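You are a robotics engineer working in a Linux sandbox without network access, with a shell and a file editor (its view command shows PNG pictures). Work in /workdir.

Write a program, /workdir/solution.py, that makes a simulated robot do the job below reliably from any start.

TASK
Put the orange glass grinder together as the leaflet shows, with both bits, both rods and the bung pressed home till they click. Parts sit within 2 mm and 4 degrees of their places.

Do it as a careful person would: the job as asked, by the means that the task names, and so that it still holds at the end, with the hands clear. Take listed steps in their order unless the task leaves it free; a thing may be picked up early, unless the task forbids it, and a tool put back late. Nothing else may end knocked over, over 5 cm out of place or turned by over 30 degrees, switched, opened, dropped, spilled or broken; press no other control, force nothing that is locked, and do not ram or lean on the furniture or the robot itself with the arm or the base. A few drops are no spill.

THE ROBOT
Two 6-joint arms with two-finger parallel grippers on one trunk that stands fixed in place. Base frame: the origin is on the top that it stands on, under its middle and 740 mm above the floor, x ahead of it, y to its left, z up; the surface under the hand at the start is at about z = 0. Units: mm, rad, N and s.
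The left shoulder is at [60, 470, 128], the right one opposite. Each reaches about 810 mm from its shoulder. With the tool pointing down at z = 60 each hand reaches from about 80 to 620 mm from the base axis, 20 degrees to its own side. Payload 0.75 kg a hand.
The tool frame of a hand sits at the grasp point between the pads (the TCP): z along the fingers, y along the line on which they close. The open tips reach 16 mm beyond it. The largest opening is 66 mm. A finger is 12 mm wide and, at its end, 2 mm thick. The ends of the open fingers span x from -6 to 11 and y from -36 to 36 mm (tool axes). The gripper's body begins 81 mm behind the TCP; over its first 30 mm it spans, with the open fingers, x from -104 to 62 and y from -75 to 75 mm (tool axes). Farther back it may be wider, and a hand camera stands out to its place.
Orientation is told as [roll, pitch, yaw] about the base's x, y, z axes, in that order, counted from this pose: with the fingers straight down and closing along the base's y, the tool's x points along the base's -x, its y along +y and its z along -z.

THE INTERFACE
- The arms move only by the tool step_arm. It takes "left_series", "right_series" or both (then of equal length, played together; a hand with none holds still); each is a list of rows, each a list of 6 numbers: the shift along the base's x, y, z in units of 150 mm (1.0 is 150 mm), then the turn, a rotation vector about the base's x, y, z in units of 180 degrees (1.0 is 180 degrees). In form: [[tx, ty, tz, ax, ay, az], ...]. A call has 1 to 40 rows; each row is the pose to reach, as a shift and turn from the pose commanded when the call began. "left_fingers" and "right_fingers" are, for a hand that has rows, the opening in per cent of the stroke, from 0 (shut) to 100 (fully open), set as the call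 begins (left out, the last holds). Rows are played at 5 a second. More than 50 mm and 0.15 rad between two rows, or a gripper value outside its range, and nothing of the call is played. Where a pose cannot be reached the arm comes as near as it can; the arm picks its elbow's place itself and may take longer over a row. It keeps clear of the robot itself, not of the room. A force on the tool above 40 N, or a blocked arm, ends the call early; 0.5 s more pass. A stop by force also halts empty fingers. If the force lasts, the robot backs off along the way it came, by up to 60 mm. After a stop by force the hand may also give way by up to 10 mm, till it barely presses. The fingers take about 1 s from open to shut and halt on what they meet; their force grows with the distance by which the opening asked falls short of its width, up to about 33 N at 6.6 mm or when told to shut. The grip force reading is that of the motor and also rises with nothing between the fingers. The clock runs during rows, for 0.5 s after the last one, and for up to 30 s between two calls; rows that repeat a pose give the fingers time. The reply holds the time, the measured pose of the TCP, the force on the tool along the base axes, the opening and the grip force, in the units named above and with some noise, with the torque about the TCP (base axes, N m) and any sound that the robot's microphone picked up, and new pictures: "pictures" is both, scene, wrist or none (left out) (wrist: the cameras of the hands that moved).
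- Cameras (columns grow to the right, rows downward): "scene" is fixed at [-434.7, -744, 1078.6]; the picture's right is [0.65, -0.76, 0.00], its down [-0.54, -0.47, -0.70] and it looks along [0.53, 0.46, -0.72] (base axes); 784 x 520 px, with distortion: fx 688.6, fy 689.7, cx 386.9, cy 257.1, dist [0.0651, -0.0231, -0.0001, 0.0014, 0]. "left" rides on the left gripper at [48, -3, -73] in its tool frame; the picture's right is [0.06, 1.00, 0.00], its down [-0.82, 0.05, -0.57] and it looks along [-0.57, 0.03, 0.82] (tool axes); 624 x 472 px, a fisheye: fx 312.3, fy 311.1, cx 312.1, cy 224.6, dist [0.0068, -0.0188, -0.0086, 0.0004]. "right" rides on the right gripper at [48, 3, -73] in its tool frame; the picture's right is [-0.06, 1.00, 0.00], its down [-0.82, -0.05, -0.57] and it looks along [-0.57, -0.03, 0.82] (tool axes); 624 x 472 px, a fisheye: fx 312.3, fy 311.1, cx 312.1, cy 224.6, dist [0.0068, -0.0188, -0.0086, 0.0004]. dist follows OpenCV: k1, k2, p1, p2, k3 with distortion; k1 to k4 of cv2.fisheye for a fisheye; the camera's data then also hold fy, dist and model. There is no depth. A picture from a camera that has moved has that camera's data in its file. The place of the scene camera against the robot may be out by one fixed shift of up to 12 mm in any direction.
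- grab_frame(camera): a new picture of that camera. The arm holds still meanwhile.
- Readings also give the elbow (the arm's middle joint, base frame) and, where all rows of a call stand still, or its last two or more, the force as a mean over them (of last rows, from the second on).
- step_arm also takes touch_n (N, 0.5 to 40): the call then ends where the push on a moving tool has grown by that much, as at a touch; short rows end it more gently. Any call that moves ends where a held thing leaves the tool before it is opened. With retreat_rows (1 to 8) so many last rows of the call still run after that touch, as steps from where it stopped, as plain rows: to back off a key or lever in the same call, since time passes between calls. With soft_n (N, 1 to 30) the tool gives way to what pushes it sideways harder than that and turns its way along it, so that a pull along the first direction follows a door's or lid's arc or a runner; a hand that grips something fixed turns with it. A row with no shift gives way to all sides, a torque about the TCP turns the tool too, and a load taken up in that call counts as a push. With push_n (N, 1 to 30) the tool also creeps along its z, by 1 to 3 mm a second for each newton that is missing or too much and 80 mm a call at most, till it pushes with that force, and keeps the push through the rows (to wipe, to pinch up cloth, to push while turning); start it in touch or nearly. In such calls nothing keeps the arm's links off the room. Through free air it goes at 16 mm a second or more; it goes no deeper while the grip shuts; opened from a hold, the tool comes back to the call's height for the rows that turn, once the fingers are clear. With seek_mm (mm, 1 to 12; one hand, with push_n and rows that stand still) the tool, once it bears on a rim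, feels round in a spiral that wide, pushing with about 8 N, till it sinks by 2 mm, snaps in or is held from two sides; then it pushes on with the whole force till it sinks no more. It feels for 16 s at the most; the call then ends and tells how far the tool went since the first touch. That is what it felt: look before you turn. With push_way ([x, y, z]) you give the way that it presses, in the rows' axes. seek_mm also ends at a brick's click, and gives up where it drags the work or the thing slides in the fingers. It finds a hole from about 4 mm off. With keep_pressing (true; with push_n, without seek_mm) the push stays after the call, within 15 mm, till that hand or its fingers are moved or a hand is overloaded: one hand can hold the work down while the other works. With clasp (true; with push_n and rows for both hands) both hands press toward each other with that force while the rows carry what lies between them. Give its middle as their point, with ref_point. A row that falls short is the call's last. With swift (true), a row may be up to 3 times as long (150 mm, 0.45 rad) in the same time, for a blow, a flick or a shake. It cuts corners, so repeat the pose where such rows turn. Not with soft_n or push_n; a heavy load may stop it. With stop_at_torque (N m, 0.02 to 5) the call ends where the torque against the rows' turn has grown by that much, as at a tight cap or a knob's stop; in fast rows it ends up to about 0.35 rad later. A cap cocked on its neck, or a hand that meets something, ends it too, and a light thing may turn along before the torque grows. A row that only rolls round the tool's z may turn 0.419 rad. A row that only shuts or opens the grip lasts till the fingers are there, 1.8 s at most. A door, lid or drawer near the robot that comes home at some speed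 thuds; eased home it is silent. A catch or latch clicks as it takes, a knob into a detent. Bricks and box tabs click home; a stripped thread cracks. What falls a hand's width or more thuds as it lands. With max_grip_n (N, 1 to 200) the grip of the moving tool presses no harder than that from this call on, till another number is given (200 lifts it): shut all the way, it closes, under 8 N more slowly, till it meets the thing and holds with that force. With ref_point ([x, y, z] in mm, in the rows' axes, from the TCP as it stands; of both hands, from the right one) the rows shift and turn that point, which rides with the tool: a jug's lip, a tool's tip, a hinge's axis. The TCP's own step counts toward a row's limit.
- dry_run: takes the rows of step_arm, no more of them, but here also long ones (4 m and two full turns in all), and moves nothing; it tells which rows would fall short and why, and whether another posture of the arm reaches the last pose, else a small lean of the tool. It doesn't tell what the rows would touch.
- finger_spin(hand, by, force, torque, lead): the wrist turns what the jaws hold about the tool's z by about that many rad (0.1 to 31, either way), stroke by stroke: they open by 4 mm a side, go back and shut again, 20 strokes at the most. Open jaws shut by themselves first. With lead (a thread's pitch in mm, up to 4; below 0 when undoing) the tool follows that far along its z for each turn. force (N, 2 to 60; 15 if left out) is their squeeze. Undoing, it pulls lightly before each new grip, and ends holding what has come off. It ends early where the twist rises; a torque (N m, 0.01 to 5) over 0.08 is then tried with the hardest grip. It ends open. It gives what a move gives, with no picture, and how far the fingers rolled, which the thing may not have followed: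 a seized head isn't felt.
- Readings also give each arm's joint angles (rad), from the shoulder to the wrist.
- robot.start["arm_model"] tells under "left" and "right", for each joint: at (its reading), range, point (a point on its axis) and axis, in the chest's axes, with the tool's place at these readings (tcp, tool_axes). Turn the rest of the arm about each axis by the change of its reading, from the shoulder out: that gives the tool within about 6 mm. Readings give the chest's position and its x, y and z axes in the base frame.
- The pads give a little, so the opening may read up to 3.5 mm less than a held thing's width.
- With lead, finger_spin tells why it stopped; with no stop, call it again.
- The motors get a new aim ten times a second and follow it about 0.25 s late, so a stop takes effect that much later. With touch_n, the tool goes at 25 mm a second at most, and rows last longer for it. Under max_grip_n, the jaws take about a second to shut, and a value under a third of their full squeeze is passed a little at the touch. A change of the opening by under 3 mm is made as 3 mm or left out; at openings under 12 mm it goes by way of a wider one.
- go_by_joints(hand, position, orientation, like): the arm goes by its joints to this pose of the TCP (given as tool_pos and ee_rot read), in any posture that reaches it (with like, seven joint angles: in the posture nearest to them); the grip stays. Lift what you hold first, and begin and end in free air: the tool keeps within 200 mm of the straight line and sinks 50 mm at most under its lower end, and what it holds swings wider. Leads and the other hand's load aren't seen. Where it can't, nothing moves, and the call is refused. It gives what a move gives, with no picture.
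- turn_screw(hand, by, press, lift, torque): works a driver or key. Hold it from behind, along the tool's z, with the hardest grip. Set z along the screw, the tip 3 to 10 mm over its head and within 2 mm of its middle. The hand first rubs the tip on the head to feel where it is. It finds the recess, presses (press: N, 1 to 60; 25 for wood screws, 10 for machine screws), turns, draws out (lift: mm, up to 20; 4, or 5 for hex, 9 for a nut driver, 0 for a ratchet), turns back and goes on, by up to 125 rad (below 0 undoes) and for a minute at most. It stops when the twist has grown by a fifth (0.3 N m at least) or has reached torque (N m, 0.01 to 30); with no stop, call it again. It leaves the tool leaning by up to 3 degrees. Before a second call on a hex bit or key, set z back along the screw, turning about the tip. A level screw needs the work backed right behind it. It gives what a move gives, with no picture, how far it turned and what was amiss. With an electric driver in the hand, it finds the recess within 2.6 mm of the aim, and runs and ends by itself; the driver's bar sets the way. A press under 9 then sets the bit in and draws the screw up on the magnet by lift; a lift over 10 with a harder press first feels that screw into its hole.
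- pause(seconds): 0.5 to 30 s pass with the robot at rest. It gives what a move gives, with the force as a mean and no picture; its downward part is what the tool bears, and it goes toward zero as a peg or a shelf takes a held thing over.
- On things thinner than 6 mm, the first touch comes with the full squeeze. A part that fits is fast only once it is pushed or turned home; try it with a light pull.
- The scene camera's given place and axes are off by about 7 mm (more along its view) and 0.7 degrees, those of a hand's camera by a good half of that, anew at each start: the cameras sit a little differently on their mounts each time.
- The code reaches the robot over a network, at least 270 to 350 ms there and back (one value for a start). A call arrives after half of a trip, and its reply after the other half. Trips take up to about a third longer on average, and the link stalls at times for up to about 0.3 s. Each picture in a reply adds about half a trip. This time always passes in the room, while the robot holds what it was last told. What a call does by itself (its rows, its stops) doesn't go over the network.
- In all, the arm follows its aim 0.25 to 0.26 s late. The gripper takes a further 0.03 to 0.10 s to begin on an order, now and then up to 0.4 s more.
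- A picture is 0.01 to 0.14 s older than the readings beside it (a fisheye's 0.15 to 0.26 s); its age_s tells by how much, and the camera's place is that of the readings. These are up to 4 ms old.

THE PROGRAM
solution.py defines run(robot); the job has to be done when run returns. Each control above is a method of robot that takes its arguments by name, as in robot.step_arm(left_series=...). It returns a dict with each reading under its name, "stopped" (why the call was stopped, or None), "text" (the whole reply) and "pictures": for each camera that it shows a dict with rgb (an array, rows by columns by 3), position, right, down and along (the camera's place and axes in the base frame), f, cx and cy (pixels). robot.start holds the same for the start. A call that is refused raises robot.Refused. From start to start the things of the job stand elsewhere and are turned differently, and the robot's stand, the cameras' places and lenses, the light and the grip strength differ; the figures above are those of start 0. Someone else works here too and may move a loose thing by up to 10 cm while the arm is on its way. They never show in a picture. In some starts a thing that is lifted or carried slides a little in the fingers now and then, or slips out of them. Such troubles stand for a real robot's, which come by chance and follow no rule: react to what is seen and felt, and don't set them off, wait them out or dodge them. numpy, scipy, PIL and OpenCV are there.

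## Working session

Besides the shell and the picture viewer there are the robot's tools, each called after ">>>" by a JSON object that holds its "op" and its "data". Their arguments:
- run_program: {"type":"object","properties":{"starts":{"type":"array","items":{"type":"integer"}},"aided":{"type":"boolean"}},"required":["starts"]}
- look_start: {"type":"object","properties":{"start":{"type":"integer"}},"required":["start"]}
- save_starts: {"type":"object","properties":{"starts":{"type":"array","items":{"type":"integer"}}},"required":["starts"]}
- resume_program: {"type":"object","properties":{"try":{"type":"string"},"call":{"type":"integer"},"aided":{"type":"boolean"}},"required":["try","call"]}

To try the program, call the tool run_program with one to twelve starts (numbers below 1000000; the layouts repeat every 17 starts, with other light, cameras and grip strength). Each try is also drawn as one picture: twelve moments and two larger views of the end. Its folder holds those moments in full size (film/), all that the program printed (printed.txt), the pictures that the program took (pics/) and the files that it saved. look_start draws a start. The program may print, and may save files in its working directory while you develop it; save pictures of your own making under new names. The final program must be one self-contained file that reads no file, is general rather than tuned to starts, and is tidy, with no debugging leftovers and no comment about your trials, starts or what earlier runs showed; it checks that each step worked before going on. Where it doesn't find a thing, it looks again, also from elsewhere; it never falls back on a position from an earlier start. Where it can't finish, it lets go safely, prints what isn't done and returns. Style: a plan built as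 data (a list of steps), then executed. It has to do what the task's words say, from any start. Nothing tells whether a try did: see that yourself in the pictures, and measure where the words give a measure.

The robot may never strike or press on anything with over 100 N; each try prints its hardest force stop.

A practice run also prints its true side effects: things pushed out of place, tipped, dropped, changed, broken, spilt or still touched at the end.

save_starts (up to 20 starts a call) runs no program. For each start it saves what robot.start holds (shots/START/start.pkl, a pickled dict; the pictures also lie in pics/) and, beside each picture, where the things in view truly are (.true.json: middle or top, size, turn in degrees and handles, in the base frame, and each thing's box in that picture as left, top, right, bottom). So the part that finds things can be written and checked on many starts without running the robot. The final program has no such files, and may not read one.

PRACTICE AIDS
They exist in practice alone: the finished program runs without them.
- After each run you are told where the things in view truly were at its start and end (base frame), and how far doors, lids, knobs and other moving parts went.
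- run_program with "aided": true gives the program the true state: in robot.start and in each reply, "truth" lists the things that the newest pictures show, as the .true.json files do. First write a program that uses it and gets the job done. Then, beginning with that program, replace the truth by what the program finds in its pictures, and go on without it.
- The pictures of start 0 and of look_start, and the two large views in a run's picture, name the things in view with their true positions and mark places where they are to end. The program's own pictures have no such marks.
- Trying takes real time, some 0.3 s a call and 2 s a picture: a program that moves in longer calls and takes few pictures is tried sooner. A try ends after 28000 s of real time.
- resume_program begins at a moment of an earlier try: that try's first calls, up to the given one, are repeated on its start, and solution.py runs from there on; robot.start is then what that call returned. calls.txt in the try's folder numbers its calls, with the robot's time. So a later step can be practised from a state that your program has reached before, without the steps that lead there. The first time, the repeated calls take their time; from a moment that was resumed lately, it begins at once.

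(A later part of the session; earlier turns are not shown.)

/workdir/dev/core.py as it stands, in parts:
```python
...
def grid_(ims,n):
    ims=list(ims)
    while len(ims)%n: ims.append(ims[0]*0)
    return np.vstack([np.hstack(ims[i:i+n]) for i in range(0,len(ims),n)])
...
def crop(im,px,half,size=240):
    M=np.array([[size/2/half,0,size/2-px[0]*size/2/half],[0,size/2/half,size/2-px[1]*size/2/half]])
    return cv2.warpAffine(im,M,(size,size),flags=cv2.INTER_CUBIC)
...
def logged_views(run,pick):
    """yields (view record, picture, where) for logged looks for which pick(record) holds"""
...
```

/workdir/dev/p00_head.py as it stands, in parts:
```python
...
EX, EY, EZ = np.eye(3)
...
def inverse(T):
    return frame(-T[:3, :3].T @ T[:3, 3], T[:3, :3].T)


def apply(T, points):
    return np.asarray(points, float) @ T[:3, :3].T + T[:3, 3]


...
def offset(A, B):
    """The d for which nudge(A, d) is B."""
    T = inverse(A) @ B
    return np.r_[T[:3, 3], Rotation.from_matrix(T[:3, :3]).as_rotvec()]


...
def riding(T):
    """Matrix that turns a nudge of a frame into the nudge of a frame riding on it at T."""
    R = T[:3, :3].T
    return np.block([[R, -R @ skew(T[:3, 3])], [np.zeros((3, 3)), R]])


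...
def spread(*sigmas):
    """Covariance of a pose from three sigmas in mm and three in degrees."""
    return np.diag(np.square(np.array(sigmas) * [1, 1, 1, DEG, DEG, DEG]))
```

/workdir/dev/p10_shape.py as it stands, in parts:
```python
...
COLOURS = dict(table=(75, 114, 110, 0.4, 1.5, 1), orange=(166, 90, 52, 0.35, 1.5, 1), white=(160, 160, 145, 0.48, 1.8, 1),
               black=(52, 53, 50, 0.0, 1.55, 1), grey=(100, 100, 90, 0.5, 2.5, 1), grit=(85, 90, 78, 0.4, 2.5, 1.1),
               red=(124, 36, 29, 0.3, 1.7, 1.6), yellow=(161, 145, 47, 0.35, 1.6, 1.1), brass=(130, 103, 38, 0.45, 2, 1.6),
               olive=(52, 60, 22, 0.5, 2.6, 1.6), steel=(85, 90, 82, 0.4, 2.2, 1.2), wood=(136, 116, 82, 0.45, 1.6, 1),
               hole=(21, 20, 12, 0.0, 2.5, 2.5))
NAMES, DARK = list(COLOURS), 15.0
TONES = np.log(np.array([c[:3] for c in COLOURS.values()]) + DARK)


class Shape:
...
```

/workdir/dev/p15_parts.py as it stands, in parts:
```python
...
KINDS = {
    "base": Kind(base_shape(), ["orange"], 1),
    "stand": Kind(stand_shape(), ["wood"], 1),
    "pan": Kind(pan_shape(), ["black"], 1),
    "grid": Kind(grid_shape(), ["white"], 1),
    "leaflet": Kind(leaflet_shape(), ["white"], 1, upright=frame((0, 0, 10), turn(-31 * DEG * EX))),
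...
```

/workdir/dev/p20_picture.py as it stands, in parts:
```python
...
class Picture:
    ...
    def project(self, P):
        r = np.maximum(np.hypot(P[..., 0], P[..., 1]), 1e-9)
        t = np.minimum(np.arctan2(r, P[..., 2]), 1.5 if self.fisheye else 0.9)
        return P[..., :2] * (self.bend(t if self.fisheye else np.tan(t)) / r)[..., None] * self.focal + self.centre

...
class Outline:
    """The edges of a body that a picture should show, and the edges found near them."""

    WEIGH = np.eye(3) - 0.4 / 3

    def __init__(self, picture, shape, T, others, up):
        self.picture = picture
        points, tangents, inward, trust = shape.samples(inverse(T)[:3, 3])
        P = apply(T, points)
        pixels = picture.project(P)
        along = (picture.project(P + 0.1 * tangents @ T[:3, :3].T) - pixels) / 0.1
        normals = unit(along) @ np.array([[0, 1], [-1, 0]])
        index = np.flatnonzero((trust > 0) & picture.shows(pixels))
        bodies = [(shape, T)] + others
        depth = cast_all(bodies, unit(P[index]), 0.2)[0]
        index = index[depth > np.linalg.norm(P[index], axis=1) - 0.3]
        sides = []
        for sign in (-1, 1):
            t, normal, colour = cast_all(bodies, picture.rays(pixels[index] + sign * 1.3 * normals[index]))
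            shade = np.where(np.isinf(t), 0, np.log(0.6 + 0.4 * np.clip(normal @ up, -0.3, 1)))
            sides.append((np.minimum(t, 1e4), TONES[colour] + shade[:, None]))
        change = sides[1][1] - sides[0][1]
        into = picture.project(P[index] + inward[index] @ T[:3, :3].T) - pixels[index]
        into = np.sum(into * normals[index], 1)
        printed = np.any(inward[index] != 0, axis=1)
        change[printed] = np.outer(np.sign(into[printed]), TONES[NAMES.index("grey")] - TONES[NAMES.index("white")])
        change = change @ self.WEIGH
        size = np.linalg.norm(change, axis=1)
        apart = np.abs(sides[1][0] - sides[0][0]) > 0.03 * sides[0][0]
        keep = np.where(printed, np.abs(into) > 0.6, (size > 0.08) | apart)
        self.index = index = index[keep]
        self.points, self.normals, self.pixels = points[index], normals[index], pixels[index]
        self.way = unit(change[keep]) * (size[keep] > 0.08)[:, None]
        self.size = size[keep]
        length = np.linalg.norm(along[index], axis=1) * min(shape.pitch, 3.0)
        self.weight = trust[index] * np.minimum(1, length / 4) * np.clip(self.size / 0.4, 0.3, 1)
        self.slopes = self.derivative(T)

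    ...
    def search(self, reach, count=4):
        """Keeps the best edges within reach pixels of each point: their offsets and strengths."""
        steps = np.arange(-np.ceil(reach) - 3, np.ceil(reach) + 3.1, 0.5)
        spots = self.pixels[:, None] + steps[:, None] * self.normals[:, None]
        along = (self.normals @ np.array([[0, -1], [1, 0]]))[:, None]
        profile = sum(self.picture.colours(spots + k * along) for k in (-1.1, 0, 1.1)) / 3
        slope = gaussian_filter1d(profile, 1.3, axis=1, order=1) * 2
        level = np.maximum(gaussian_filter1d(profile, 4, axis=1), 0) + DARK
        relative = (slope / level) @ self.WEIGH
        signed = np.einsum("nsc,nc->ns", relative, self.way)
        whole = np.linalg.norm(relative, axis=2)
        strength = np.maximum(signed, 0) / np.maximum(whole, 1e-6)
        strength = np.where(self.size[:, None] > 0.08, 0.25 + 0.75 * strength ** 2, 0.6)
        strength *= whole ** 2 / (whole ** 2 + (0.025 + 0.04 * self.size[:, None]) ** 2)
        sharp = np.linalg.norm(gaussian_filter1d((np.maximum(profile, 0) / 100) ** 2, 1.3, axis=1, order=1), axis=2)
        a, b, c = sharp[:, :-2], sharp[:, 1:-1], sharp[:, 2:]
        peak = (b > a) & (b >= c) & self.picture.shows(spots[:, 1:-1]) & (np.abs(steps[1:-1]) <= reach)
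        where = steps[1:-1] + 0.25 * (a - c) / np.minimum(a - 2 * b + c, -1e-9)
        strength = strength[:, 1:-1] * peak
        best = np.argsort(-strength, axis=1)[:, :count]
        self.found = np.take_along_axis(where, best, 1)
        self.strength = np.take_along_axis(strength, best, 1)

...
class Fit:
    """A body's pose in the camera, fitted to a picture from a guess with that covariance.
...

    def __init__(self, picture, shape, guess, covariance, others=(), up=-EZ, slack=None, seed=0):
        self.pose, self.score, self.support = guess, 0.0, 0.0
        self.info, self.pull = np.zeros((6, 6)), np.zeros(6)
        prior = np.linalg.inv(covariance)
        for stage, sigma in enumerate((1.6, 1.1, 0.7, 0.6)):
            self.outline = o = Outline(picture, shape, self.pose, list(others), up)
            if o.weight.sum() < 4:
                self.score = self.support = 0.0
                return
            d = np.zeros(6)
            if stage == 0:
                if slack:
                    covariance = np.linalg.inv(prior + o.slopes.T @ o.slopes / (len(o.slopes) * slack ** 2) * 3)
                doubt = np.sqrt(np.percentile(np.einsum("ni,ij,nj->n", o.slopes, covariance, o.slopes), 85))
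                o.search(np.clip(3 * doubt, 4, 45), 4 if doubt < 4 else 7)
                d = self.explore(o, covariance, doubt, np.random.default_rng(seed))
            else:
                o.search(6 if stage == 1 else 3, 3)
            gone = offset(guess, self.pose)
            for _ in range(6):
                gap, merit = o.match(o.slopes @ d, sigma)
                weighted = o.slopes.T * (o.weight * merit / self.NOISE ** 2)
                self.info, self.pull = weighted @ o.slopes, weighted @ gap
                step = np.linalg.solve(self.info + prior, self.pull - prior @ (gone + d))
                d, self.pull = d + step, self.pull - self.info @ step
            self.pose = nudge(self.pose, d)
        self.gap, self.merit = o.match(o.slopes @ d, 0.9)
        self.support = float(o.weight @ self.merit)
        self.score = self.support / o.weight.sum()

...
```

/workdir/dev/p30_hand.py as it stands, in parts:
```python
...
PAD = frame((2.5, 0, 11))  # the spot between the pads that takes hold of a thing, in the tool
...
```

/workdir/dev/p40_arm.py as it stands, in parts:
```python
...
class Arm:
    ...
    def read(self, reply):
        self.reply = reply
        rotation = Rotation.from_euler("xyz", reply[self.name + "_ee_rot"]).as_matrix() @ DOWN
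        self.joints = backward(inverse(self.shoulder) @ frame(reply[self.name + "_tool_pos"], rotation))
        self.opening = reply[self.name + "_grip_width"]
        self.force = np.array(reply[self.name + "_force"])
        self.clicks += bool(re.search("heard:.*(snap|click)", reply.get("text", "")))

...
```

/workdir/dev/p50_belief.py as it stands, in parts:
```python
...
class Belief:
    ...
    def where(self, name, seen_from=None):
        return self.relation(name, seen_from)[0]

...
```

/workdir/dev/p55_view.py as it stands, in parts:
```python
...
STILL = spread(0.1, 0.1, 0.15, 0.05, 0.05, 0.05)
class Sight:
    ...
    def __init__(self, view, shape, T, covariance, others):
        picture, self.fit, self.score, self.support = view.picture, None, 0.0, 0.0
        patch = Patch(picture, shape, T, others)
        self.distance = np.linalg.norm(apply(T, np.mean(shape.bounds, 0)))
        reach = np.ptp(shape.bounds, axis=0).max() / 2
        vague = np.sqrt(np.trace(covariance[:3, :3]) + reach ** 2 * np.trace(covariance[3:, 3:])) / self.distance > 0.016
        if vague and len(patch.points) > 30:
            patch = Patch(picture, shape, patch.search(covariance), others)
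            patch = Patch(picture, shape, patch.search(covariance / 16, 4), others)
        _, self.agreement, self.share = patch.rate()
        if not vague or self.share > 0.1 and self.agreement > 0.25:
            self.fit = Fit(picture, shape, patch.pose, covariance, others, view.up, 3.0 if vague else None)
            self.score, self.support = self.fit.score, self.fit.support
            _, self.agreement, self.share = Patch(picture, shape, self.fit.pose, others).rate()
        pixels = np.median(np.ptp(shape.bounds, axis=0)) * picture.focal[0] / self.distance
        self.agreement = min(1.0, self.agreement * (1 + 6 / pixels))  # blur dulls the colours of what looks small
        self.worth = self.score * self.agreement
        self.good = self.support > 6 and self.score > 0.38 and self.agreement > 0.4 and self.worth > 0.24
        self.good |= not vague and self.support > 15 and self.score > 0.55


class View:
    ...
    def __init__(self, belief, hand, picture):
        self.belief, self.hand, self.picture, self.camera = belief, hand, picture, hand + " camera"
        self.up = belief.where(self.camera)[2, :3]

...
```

View /workdir/tmp/a.png

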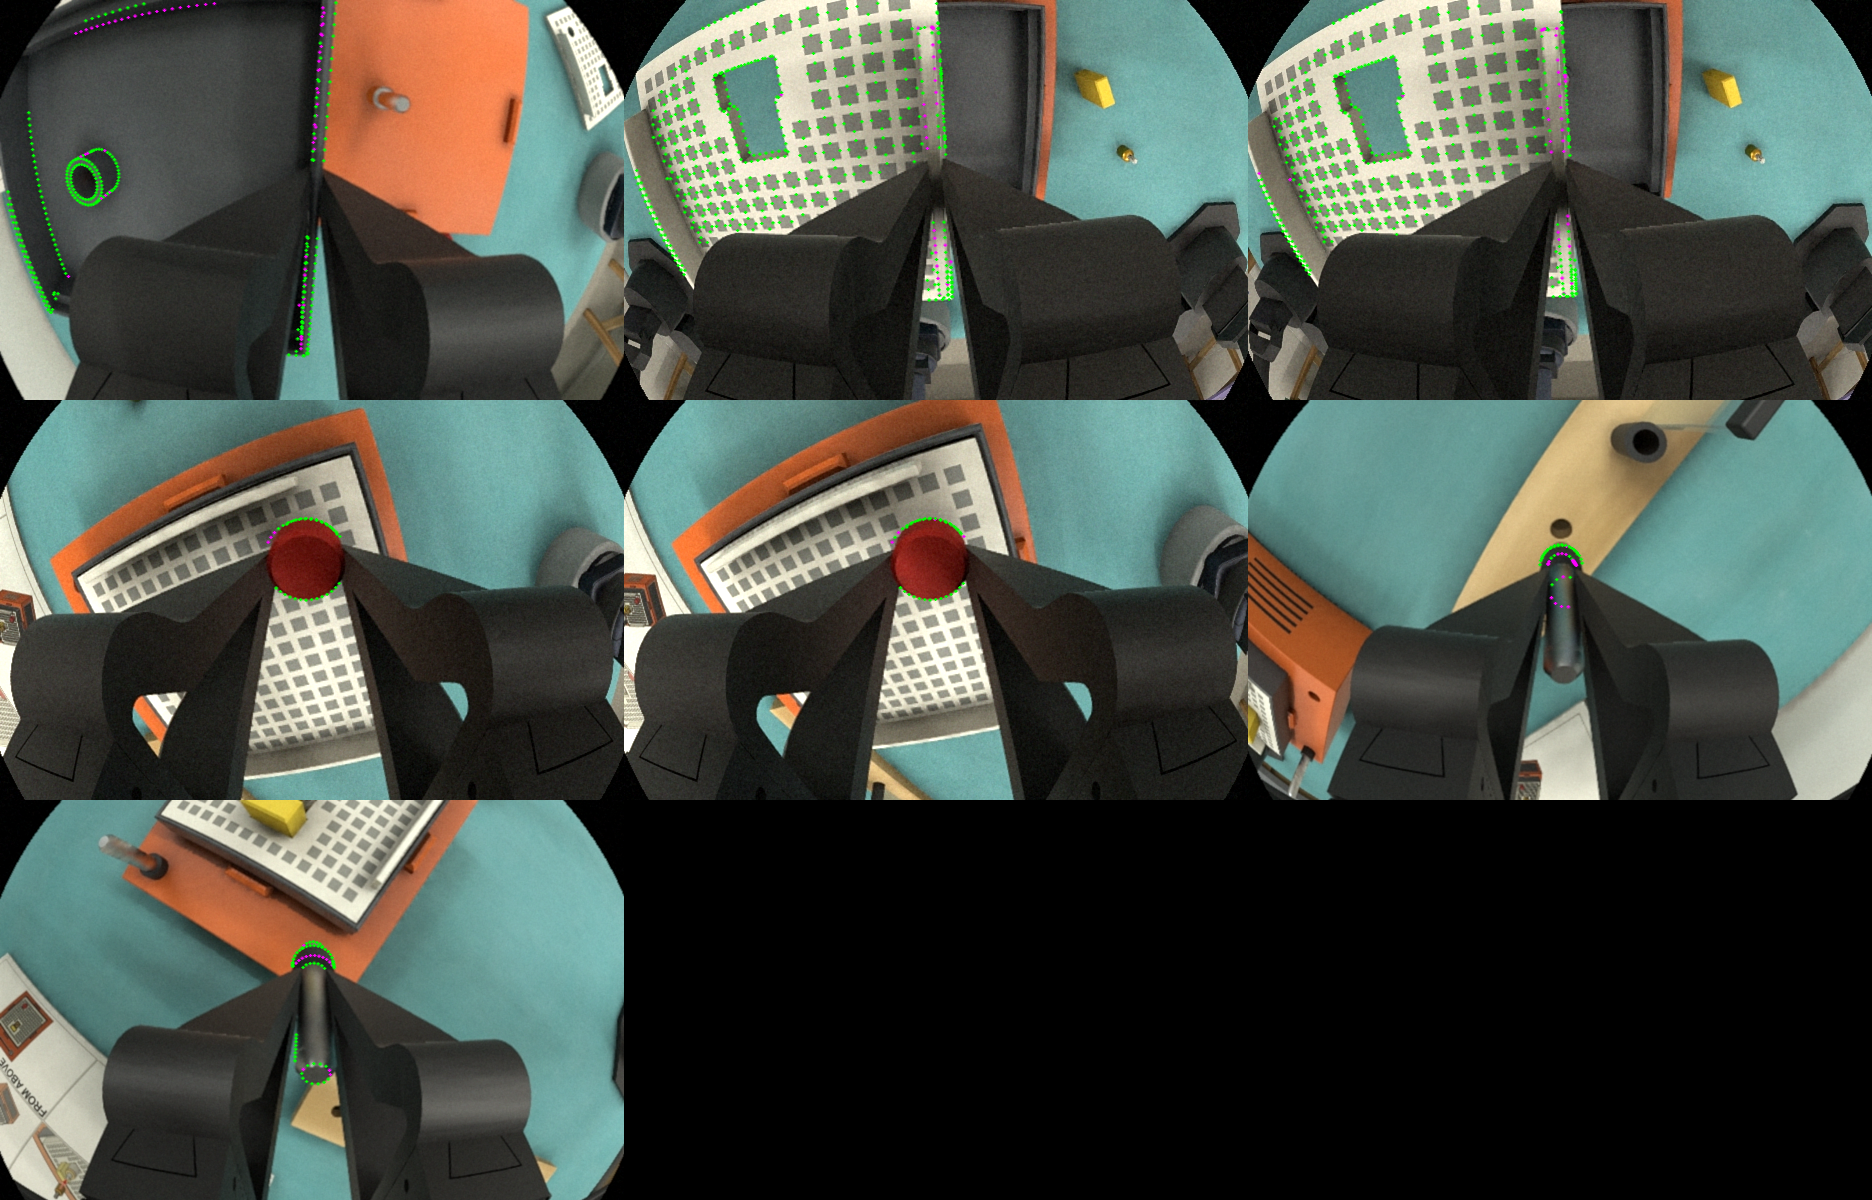

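```bash
cd /workdir/dev && export OMP_NUM_THREADS=1 && cat > t_held2.py <<'E'
from core import *
import time,sys
def value(f): return f.support-0.3*f.outline.weight.sum()
for run in sys.argv[1:]:
    ref={}
    for v,p,W in logged_views(run,lambda v:v['held']):
        n,h=v['held'],v['hand']; cam=inverse(W[h+' camera'])
        key=(n,h)
        if key not in ref or v['call']-ref[key][1]>14: ref[key]=(inverse(W[h])@W[n],v['call'])
        inhand=ref[key][0]
        others=[(KINDS[m].shape,cam@W[m]) for m in W if m in KINDS and m!=n]
        A=riding(inverse(PAD)@inhand); up=W[h+' camera'][2,:3]
        g=np.r_[W[h][2,:3]*[1,0,1],0,0,0]
        S=spread(1.2,.3,1.2,.7,2.5,.7)+16*np.outer(g,g)
        T=cam@W[h]@inhand
        f1=Fit(p,KINDS[n].shape,T,A@spread(.3,.2,.3,.3,.4,.3)@A.T+STILL,others,up)
        f2=Fit(p,KINDS[n].shape,T,A@S@A.T+STILL,others,up)
        d=np.linalg.solve(A,offset(T,f2.pose)); chi=d@np.linalg.solve(S,d)
        gain=value(f2)-value(f1); take=gain>1.5+0.03*f1.support+0.4*chi
        print(run[-6:],v['call'],n,'%.2f s%.0f -> %.2f s%.0f gain %.1f chi %.1f'%(f1.score,f1.support,f2.score,f2.support,gain,chi),(d*[1,1,1,57,57,57])[[0,2,4]],'TAKE' if take else '')
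        ref[key]=(inverse(W[h])@W[h+' camera']@(f2 if take else f1).pose,v['call'])
E
python3 t_held2.py 016_start0 016_start2 016_start4
```

```text
start0 37 pan 0.71 s151 -> 0.71 s151 gain 0.0 chi 0.1 [ 0.06 -0.   -0.02] 
start0 39 pan 0.71 s153 -> 0.72 s153 gain 0.5 chi 0.1 [ 0.14  0.14 -0.  ] 
start0 42 pan 0.66 s143 -> 0.66 s144 gain 0.7 chi 0.0 [-0.05 -0.05  0.09] 
start0 46 pan 0.66 s143 -> 0.66 s143 gain -0.0 chi 0.0 [ 0.1  -0.03 -0.02] 
start0 49 pan 0.67 s137 -> 0.67 s137 gain 0.0 chi 0.0 [0.05 0.03 0.02] 
start0 69 grid 0.82 s229 -> 0.82 s229 gain -0.0 chi 0.0 [ 0.01 -0.08 -0.  ] 
start0 72 grid 0.81 s229 -> 0.81 s229 gain 0.2 chi 0.0 [ 0.05  0.11 -0.11] 
start0 74 grid 0.81 s223 -> 0.81 s224 gain 0.2 chi 0.0 [-0.06 -0.01 -0.01] 
start0 77 grid 0.84 s235 -> 0.84 s235 gain 0.1 chi 0.0 [ 0.03 -0.04 -0.03] 
start0 81 grid 0.85 s240 -> 0.85 s240 gain -0.0 chi 0.0 [ 0.01 -0.01  0.01] 
start0 109 bung 0.52 s29 -> 0.52 s29 gain 0.4 chi 0.2 [-0.14  0.24 -0.08] 
start0 111 bung 0.43 s25 -> 0.45 s26 gain 1.4 chi 0.9 [-0.32  0.45  1.75] 
start0 112 bung 0.44 s25 -> 0.45 s23 gain -0.3 chi 2.8 [-0.05  0.56 -3.15] 
start0 115 bung 0.42 s23 -> 0.39 s24 gain -1.3 chi 7.2 [-0.63  3.63  5.77] 
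start0 117 bung 0.45 s25 -> 0.50 s25 gain 1.5 chi 5.4 [ 0.73 -0.66 -4.52] 
start0 122 bung 0.55 s30 -> 0.62 s34 gain 3.7 chi 4.0 [ 2.43 -1.3   0.31] 
start0 125 bung 0.61 s33 -> 0.64 s37 gain 2.6 chi 4.0 [ 0.06 -0.4   4.92] 
start0 149 sponge 0.69 s51 -> 0.69 s51 gain -0.2 chi 0.0 [ 0.03 -0.24 -0.02] 
start0 151 sponge 0.42 s32 -> 0.42 s32 gain 0.1 chi 0.1 [-0.31  0.39  0.49] 
start0 153 sponge 0.54 s40 -> 0.54 s40 gain 0.1 chi 0.1 [ 0.15 -0.28 -0.3 ] 
start0 156 sponge 0.35 s26 -> 0.35 s26 gain 0.1 chi 0.0 [ 0.17 -0.3  -0.07] 
start0 164 sponge 0.36 s27 -> 0.36 s27 gain -0.0 chi 0.1 [ 0.31 -0.51 -0.35] 
start0 183 large bit 0.59 s45 -> 0.59 s45 gain -0.5 chi 0.0 [ 0.02 -0.   -0.01] 
start0 185 large bit 0.37 s27 -> 0.38 s27 gain 0.6 chi 0.1 [-0.12  0.18 -0.37] 
start0 186 large bit 0.36 s27 -> 0.37 s27 gain 0.3 chi 0.0 [-0.01  0.03 -0.19] 
start0 191 large bit 0.32 s24 -> 0.32 s24 gain 0.1 chi 0.0 [0.01 0.05 0.41] 
start0 195 large bit 0.33 s25 -> 0.33 s24 gain 0.2 chi 0.1 [-0.01 -0.12 -0.4 ] 
start0 218 small bit 0.54 s25 -> 0.54 s25 gain 0.1 chi 0.0 [-0.11  0.28 -0.08] 
start0 220 small bit 0.33 s16 -> 0.34 s16 gain 0.2 chi 1.6 [ 0.67 -1.84 -2.37] 
start0 221 small bit 0.32 s15 -> 0.35 s16 gain 1.2 chi 1.7 [ 0.92 -2.26 -2.07] 
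start0 224 small bit 0.35 s17 -> 0.36 s17 gain 0.3 chi 1.6 [ 0.86 -2.09 -1.66] 
start0 229 small bit 0.36 s17 -> 0.37 s17 gain 0.3 chi 0.7 [ 0.59 -1.33 -1.35] 
start0 257 first rod 0.72 s64 -> 0.72 s64 gain 0.0 chi 0.1 [-0.11 -0.71  0.49] 
start0 259 first rod 0.75 s68 -> 0.75 s68 gain 0.0 chi 0.0 [ 0.05 -0.07  0.12] 
start0 260 first rod 0.74 s67 -> 0.74 s67 gain -0.0 chi 0.0 [ 0.02 -0.05 -0.05] 
start0 262 first rod 0.73 s65 -> 0.73 s66 gain 0.0 chi 0.0 [-0.03  0.05  0.16] 
start0 268 first rod 0.71 s63 -> 0.71 s63 gain -0.0 chi 0.0 [ 0.02 -0.01 -0.09] 
start0 299 second rod 0.71 s51 -> 0.71 s51 gain -0.0 chi 0.1 [ 0.01 -0.05 -0.04] 
start0 301 second rod 0.72 s50 -> 0.72 s50 gain 0.2 chi 0.1 [ 0.05  0.45 -0.34] 
start0 304 second rod 0.71 s50 -> 0.71 s49 gain -0.0 chi 0.0 [-0.02  0.07 -0.08] 
start0 307 second rod 0.70 s49 -> 0.70 s49 gain 0.0 chi 0.0 [-0.01  0.02  0.03] 
start0 312 second rod 0.67 s47 -> 0.67 s47 gain 0.0 chi 0.0 [ 0.07 -0.1  -0.26] 
start0 334 shield 0.57 s50 -> 0.67 s59 gain 8.4 chi 4.7 [ 1.57 -1.86 -0.77] TAKE
start0 336 shield 0.67 s58 -> 0.67 s59 gain 0.6 chi 0.1 [ 0.07 -0.09  0.02] 
start0 338 shield 0.67 s59 -> 0.68 s59 gain 0.4 chi 0.1 [ 0.05 -0.38 -0.01] 
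start0 346 shield 0.66 s57 -> 0.66 s57 gain -0.2 chi 0.1 [ 0.03 -0.37 -0.02] 
start0 349 shield 0.66 s57 -> 0.67 s58 gain 0.3 chi 0.0 [0.01 0.07 0.02] 
start2 28 pan 0.66 s186 -> 0.66 s186 gain 0.0 chi 0.0 [ 0.04 -0.04 -0.01] 
start2 30 pan 0.64 s179 -> 0.64 s179 gain 0.1 chi 0.1 [-0.02 -0.03  0.03] 
start2 32 pan 0.65 s183 -> 0.65 s183 gain -0.0 chi 0.0 [ 0.02 -0.01 -0.01] 
start2 35 pan 0.66 s183 -> 0.66 s183 gain -0.0 chi 0.0 [ 0.02 -0.05 -0.02] 
start2 38 pan 0.67 s174 -> 0.67 s174 gain 0.1 chi 0.0 [-0.02  0.13 -0.06] 
start2 61 grid 0.83 s332 -> 0.83 s332 gain -0.0 chi 0.0 [-0.  0.  0.] 
start2 63 grid 0.82 s325 -> 0.82 s324 gain 0.1 chi 0.1 [-0.07 -0.11 -0.1 ] 
start2 67 grid 0.82 s326 -> 0.82 s326 gain 0.0 chi 0.0 [ 0.02 -0.04 -0.  ] 
start2 71 grid 0.83 s332 -> 0.84 s332 gain 0.2 chi 0.0 [ 0.03 -0.05 -0.01] 
start2 75 grid 0.86 s339 -> 0.86 s339 gain -0.0 chi 0.0 [-0.05 -0.05 -0.03] 
start2 82 grid 0.86 s338 -> 0.86 s338 gain -0.0 chi 0.0 [0.04 0.03 0.02] 
start2 104 bung 0.45 s23 -> 0.47 s24 gain 0.7 chi 0.3 [-0.4   0.72  0.11] 
start2 107 bung 0.51 s27 -> 0.50 s27 gain -0.3 chi 0.4 [-0.17  0.26  0.36] 
start2 108 bung 0.52 s28 -> 0.53 s29 gain 0.5 chi 0.2 [-0.21  0.4  -0.72] 
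start2 111 bung 0.63 s33 -> 0.64 s34 gain 0.6 chi 0.7 [ 0.56 -1.25  0.24] 
start2 118 bung 0.53 s28 -> 0.54 s28 gain 0.4 chi 0.8 [ 0.42 -0.76  0.22] 
start2 141 sponge 0.51 s40 -> 0.51 s40 gain -0.1 chi 0.1 [-0.17  0.29  0.15] 
start2 143 sponge 0.51 s40 -> 0.52 s40 gain 0.1 chi 0.1 [ 0.27 -0.47  0.08] 
start2 144 sponge 0.52 s40 -> 0.52 s40 gain 0.1 chi 0.1 [ 0.23 -0.33 -0.08] 
start2 149 sponge 0.46 s35 -> 0.46 s35 gain -0.0 chi 0.1 [ 0.17 -0.24 -0.1 ] 
start2 153 sponge 0.47 s34 -> 0.47 s34 gain -0.0 chi 0.1 [ 0.2  -0.36 -0.41] 
start2 174 large bit 0.66 s51 -> 0.66 s51 gain 0.1 chi 0.1 [-0.03  0.1  -0.02] 
start2 176 large bit 0.57 s44 -> 0.58 s45 gain 0.6 chi 0.0 [-0.07  0.31 -0.05] 
start2 177 large bit 0.58 s45 -> 0.58 s45 gain -0.0 chi 0.0 [-0.07  0.14 -0.01] 
start2 183 large bit 0.54 s41 -> 0.54 s41 gain 0.1 chi 0.0 [-0.1   0.11 -0.04] 
start2 189 large bit 0.56 s43 -> 0.56 s43 gain 0.1 chi 0.1 [ 0.1  -0.12  0.22] 
start2 211 small bit 0.49 s23 -> 0.48 s23 gain -0.1 chi 0.1 [ 0.28 -0.48 -0.49] 
start2 213 small bit 0.35 s16 -> 0.34 s15 gain -0.6 chi 0.3 [ 0.25 -0.64 -1.06] 
start2 216 small bit 0.36 s17 -> 0.36 s17 gain -0.0 chi 0.0 [ 0.07 -0.19 -0.3 ] 
start2 221 small bit 0.34 s16 -> 0.34 s16 gain 0.1 chi 0.0 [-0.17  0.41  0.23] 
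start2 225 small bit 0.40 s19 -> 0.41 s19 gain 0.4 chi 0.1 [ 0.34 -0.6  -0.41] 
start2 248 first rod 0.74 s59 -> 0.74 s59 gain -0.0 chi 0.0 [ 0.12 -0.23 -0.21] 
start2 250 first rod 0.73 s58 -> 0.73 s58 gain -0.0 chi 0.0 [ 0.11 -0.09 -0.22] 
start2 252 first rod 0.73 s58 -> 0.73 s58 gain -0.0 chi 0.0 [ 0.05 -0.08 -0.13] 
start2 255 first rod 0.70 s56 -> 0.70 s56 gain 0.0 chi 0.0 [ 0.06 -0.13 -0.12] 
start2 258 first rod 0.66 s52 -> 0.66 s52 gain -0.0 chi 0.0 [ 0.06 -0.08 -0.16] 
start2 288 second rod 0.77 s14 -> 0.75 s20 gain 3.6 chi 1.4 [-0.86  0.91  2.18] TAKE
start2 290 second rod 0.64 s17 -> 0.64 s17 gain 0.3 chi 0.1 [-0.21  0.82  0.26] 
start2 291 second rod 0.64 s16 -> 0.64 s17 gain 0.3 chi 0.1 [-0.34  0.97  0.08] 
start2 299 second rod 0.59 s15 -> 0.60 s16 gain 0.3 chi 0.0 [-0.21  0.45  0.07] 
start2 302 second rod 0.65 s17 -> 0.66 s17 gain 0.4 chi 0.1 [-0.15  0.28  0.1 ] 
start2 327 shield 0.75 s87 -> 0.75 s87 gain 0.0 chi 0.0 [0.02 0.36 0.  ] 
start2 329 shield 0.71 s80 -> 0.72 s81 gain 0.9 chi 0.2 [ 0.07  0.71 -0.1 ] 
start2 331 shield 0.70 s82 -> 0.70 s83 gain 0.7 chi 0.7 [ 0.23 -1.66  0.37] 
start2 333 shield 0.72 s79 -> 0.73 s81 gain 1.4 chi 0.5 [ 0.13 -1.42  0.06] 
start2 338 shield 0.70 s78 -> 0.70 s76 gain -1.4 chi 3.3 [ 0.37 -3.35  0.39] 
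start2 343 shield 0.70 s77 -> 0.70 s77 gain -0.0 chi 0.0 [-0.07  0.16 -0.04] 
start4 44 pan 0.69 s171 -> 0.69 s170 gain -0.4 chi 0.0 [-0.02 -0.04  0.04] 
start4 46 pan 0.30 s67 -> 0.70 s167 gain 95.3 chi 3.0 [-0.72  6.4   0.5 ] TAKE
start4 48 pan 0.72 s167 -> 0.72 s167 gain 0.0 chi 0.0 [-0.04 -0.03 -0.01] 
start4 51 pan 0.73 s173 -> 0.73 s173 gain -0.1 chi 0.0 [0.01 0.03 0.02] 
start4 55 pan 0.67 s163 -> 0.67 s163 gain 0.1 chi 0.0 [ 0.1  -0.02 -0.02] 
start4 67 pan 0.44 s114 -> 0.67 s175 gain 61.6 chi 5.5 [ 0.64 -1.31 -5.66] TAKE
start4 69 pan 0.71 s181 -> 0.71 s181 gain -0.3 chi 0.0 [-0.04 -0.01 -0.02] 
start4 72 pan 0.72 s181 -> 0.72 s181 gain -0.0 chi 0.0 [ 0.01 -0.08 -0.04] 
start4 78 pan 0.70 s171 -> 0.70 s171 gain 0.0 chi 0.0 [ 0.07  0.06 -0.  ] 
start4 90 pan 0.72 s177 -> 0.72 s177 gain 0.1 chi 0.4 [-0.07 -1.01  1.34] 
start4 94 pan 0.67 s165 -> 0.67 s165 gain 0.0 chi 0.1 [ 0.06 -0.16  0.05] 
start4 114 pan 0.60 s141 -> 0.60 s142 gain 0.2 chi 0.0 [ 0.01  0.12 -0.05] 
start4 116 pan 0.63 s150 -> 0.63 s150 gain 0.0 chi 0.1 [-0.15  0.18 -0.08] 
start4 118 pan 0.64 s151 -> 0.64 s151 gain -0.0 chi 0.0 [ 0.03 -0.05  0.05] 
start4 122 pan 0.64 s151 -> 0.64 s151 gain 0.0 chi 0.0 [-0.02  0.01 -0.01] 
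start4 124 pan 0.60 s139 -> 0.60 s139 gain 0.1 chi 0.0 [ 0.    0.05 -0.09] 
start4 150 grid 0.84 s276 -> 0.84 s276 gain -0.0 chi 0.0 [-0.04  0.02  0.  ] 
start4 153 grid 0.85 s286 -> 0.85 s287 gain 1.0 chi 0.7 [-0.17  2.86  0.1 ] 
start4 155 grid 0.86 s293 -> 0.86 s293 gain 0.2 chi 0.1 [-0.03  0.31  0.06] 
start4 158 grid 0.86 s293 -> 0.86 s293 gain -0.0 chi 0.0 [-0.01  0.    0.  ] 
start4 166 grid 0.86 s286 -> 0.86 s286 gain -0.0 chi 0.6 [ 0.05 -0.04 -0.04] 
start4 177 grid 0.83 s278 -> 0.83 s279 gain 0.8 chi 1.5 [-0.26 -0.51  2.27] 
start4 179 grid 0.86 s297 -> 0.86 s298 gain 1.0 chi 0.5 [-0.07  2.93  0.09] 
start4 181 grid 0.87 s299 -> 0.87 s298 gain -1.1 chi 0.0 [-0.03  0.23  0.08] 
start4 184 grid 0.87 s298 -> 0.87 s298 gain 0.0 chi 0.0 [0.02 0.03 0.  ] 
start4 188 grid 0.87 s293 -> 0.86 s293 gain -0.4 chi 0.0 [ 0.   -0.02 -0.  ] 
```

```bash
cd /workdir/dev && export OMP_NUM_THREADS=1 && cat > cu.py <<'E'
"""cu.py NAME|- RUN:CALL ... : close-ups of a thing, bare and with the present model fitted"""
from core import *
import sys
ims=[]; byrun=collections.OrderedDict()
for a in sys.argv[2:]:
    r,c=a.split(':'); byrun.setdefault(r,[]).extend(int(x) for x in c.split(','))
half=float(os.environ.get('HALF',60)); size=int(os.environ.get('SIZE',320))
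for run,calls in byrun.items():
    for v,p,W in logged_views(run,lambda v:v['call'] in calls):
        n=v['held'] if sys.argv[1]=='-' else sys.argv[1]; h=v['hand']; cam=inverse(W[h+' camera'])
        others=[(KINDS[m].shape,cam@W[m]) for m in W if m in KINDS and m!=n]
        f=Fit(p,KINDS[n].shape,cam@W[n],spread(.7,.7,.7,.7,.7,.7),others,W[h+' camera'][2,:3])
        c=p.project(apply(f.pose,KINDS[n].middle)); im=np.clip(255*(p.rgb[:,:,::-1]/200)**.7,0,255).astype(np.uint8)
        a=crop(im,c,half,size); b=a.copy()
        if hasattr(f,'merit'):
            for q,m in zip(p.project(apply(f.pose,f.outline.points)),f.merit):
                q=(q-c)*size/2/half+size/2; cv2.circle(b,(int(q[0]*8),int(q[1]*8)),9,(0,255,0) if m>.3 else (255,0,255),-1,cv2.LINE_AA,3)
        cv2.putText(b,'%d %.2f s%.0f'%(v['call'],f.score,f.support),(4,16),0,.5,(255,255,255),1); ims.append(np.hstack([a,b]))
cv2.imwrite('/workdir/tmp/a.png',grid_(ims,min(len(ims),1950//(2*size))))
E
python3 cu.py - 016_start0:109,115,122,149,164,183,195,218,229 016_start2:104,118,153,211,225,189
```

```text
(no output)
```

View /workdir/tmp/a.png

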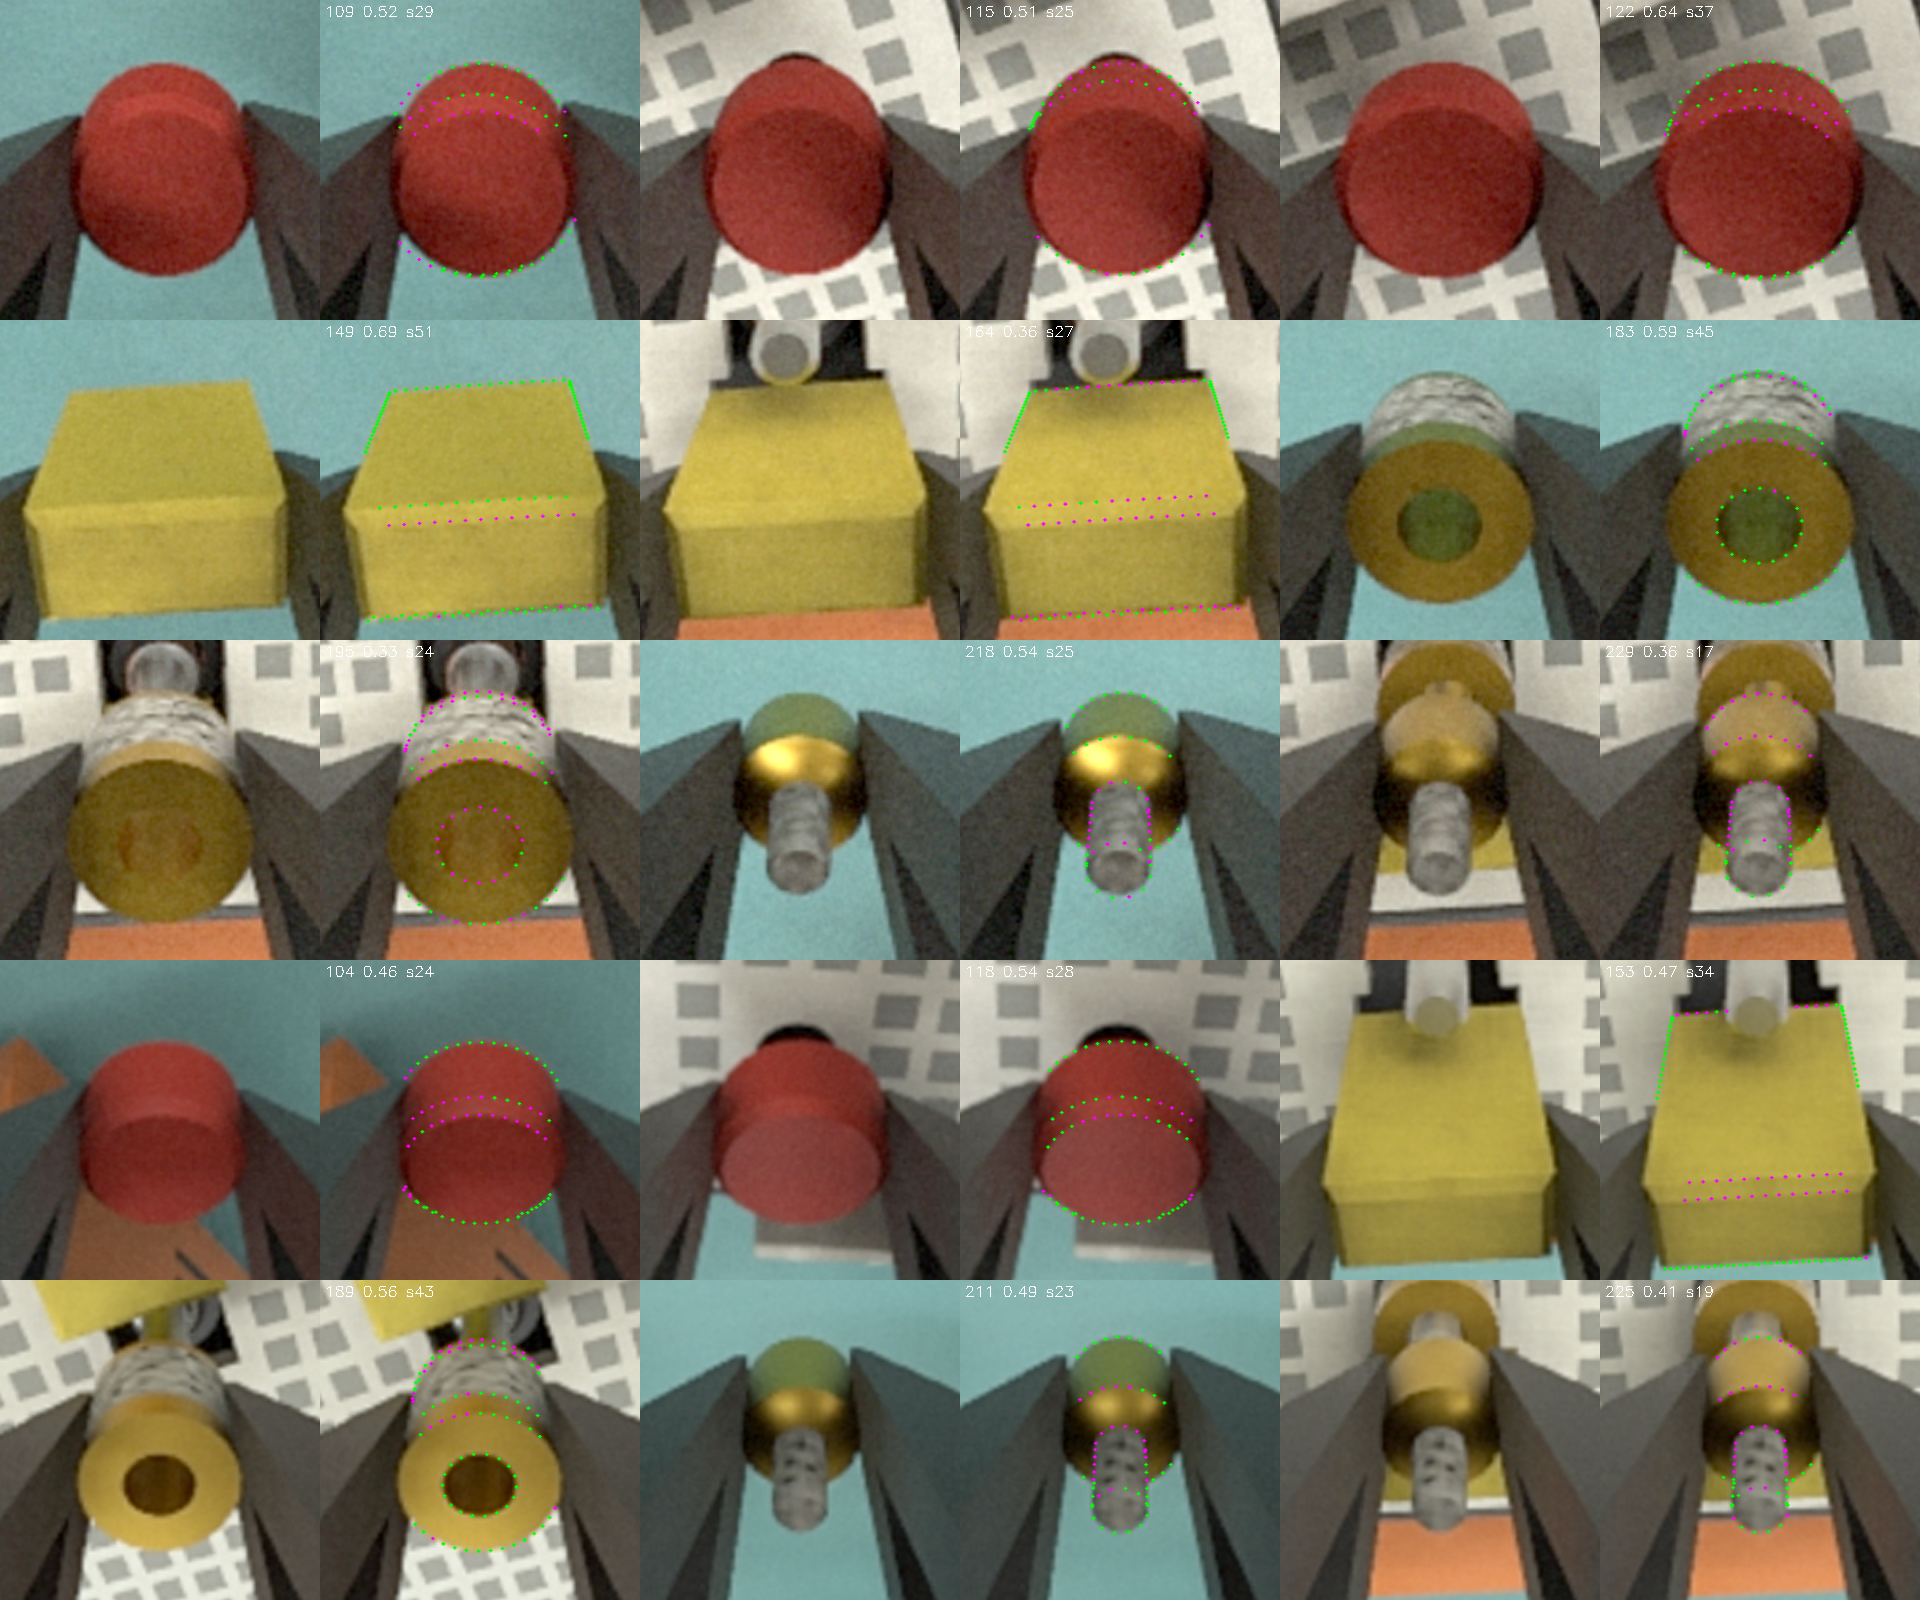

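```bash
cd /workdir/dev && ls && export OMP_NUM_THREADS=1 && python3 - <<'E'
def sub(f,a,b):
    s=open(f).read(); assert s.count(a)==1,(f,a,s.count(a)); open(f,'w').write(s.replace(a,b))
sub('p10_shape.py','TONES = np.log(np.array([c[:3] for c in COLOURS.values()]) + DARK)\n','TONES = np.log(np.array([c[:3] for c in COLOURS.values()]) + DARK)\nSHINY = np.isin(NAMES, ["brass", "olive", "steel", "grit"])\n')
sub('p20_picture.py','''    """The edges of a body that a picture should show, and the edges found near them."""
''','''    """The edges of a body that a picture should show, and the edges found near them.

    Away from the bare table, a crease or a shiny face may show with any contrast.
    """
''')
sub('p20_picture.py','def __init__(self, picture, shape, T, others, up):','def __init__(self, picture, shape, T, others, up, on_table):')
sub('p20_picture.py','TONES[colour] + shade[:, None]))','TONES[colour] + shade[:, None], colour))')
sub('p20_picture.py','''        self.size = size[keep]
''','''        self.size = size[keep]
        unsure = ((sides[0][2] == sides[1][2]) & ~printed | SHINY[sides[0][2]] | SHINY[sides[1][2]]) & (not on_table)
        self.least = np.where((unsure | (size <= 0.08))[keep], 0.6, 0.25)[:, None]
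''')
sub('p20_picture.py','strength = np.where(self.size[:, None] > 0.08, 0.25 + 0.75 * strength ** 2, 0.6)','strength = self.least + (1 - self.least) * strength ** 2')
sub('p20_picture.py','others=(), up=-EZ, slack=None, seed=0):','others=(), up=-EZ, on_table=True, slack=None, seed=0):')
sub('p20_picture.py','list(others), up)','list(others), up, on_table)')
sub('p55_view.py','view.up, 3.0 if vague else None','view.up, True, 3.0 if vague else None')
s=open('t_held2.py').read()
s=s.replace('others,up)','others,up,False)')
s=s.replace("        print(run[-6:]","        stats[n].append((f1.score,f1.support,gain,chi))\n        if take or gain>1.5 or chi>3: print(run[-6:]").replace("for run in sys","stats=collections.defaultdict(list)\nfor run in sys")
s+="for n,v in stats.items(): print(n,np.percentile(v,[0,50,100],axis=0).T.tolist().__len__(),np.percentile(v,[0,50,100],axis=0).T.ravel())\n"
open('t_held2.py','w').write(s)
E
python3 t_held2.py 016_start0 016_start2
```

```text
an1.py
col.py
core.py
cu.py
dbg1.py
dbg2.py
e1.py
e2.py
e3.py
e4.py
e5.py
e6.py
fake.py
fing.pkl
fing0.py
fing1.py
fing2.py
fing3.py
fits0.pkl
hv.py
id1.py
id2.py
id3.py
id4.py
id5.py
js.py
kcal.py
kcal2.py
kin.py
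kobs.pkl
lib0.py
meas0.py
meas1.py
meas2.py
mk.sh
p00_head.py
p10_shape.py
p15_parts.py
p20_picture.py
p30_hand.py
p40_arm.py
p50_belief.py
p55_view.py
p60_room.py
p70_rig.py
p75_grips.py
p80_job.py
replay0.py
replay1.py
replay2.py
sc.py
sv.py
t1.py
t2.py
t3.py
t_held.py
t_held2.py
tr.py
view.py
x_id.py
x_log.py
x_rig.py
start0 115 bung 0.20 s12 -> 0.43 s27 gain 13.8 chi 7.4 [-0.67  3.67  5.79] TAKE
start0 122 bung 0.17 s11 -> 0.68 s40 gain 30.3 chi 10.9 [ 3.78 -4.1   3.59] TAKE
start0 334 shield 0.58 s51 -> 0.67 s59 gain 8.3 chi 4.9 [ 1.57 -1.93 -0.76] TAKE
start2 288 second rod 0.81 s15 -> 0.76 s20 gain 3.2 chi 1.4 [-0.86  0.91  2.18] TAKE
pan 4 [  0.65   0.67   0.72 137.86 163.36 188.76  -1.38   0.01   0.59   0.     0.04   0.33]
grid 4 [  0.81   0.83   0.86 224.32 324.76 339.3   -0.46  -0.01   0.22   0.     0.     0.12]
bung 4 [ 0.17  0.52  0.67 10.64 28.59 41.28 -0.07  0.62 30.34  0.08  0.47 10.86]
sponge 4 [ 0.38  0.52  0.71 28.04 39.59 52.67 -0.13  0.01  0.19  0.02  0.05  0.27]
large bit 4 [ 0.47  0.64  0.74 34.52 49.11 57.88 -0.57  0.06  1.04  0.01  0.06  0.17]
small bit 4 [ 0.49  0.54  0.65 23.28 25.27 30.41 -0.98 -0.02  0.16  0.03  0.09  0.54]
first rod 4 [ 0.72  0.79  0.81 56.92 65.75 72.54 -0.08  0.    0.09  0.    0.01  0.12]
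second rod 4 [ 0.6   0.74  0.81 14.53 33.79 56.27 -0.28  0.11  3.24  0.01  0.08  1.38]
shield 4 [ 0.58  0.71  0.76 51.36 82.15 89.23 -0.28  0.25  8.3   0.01  0.11  4.89]
```

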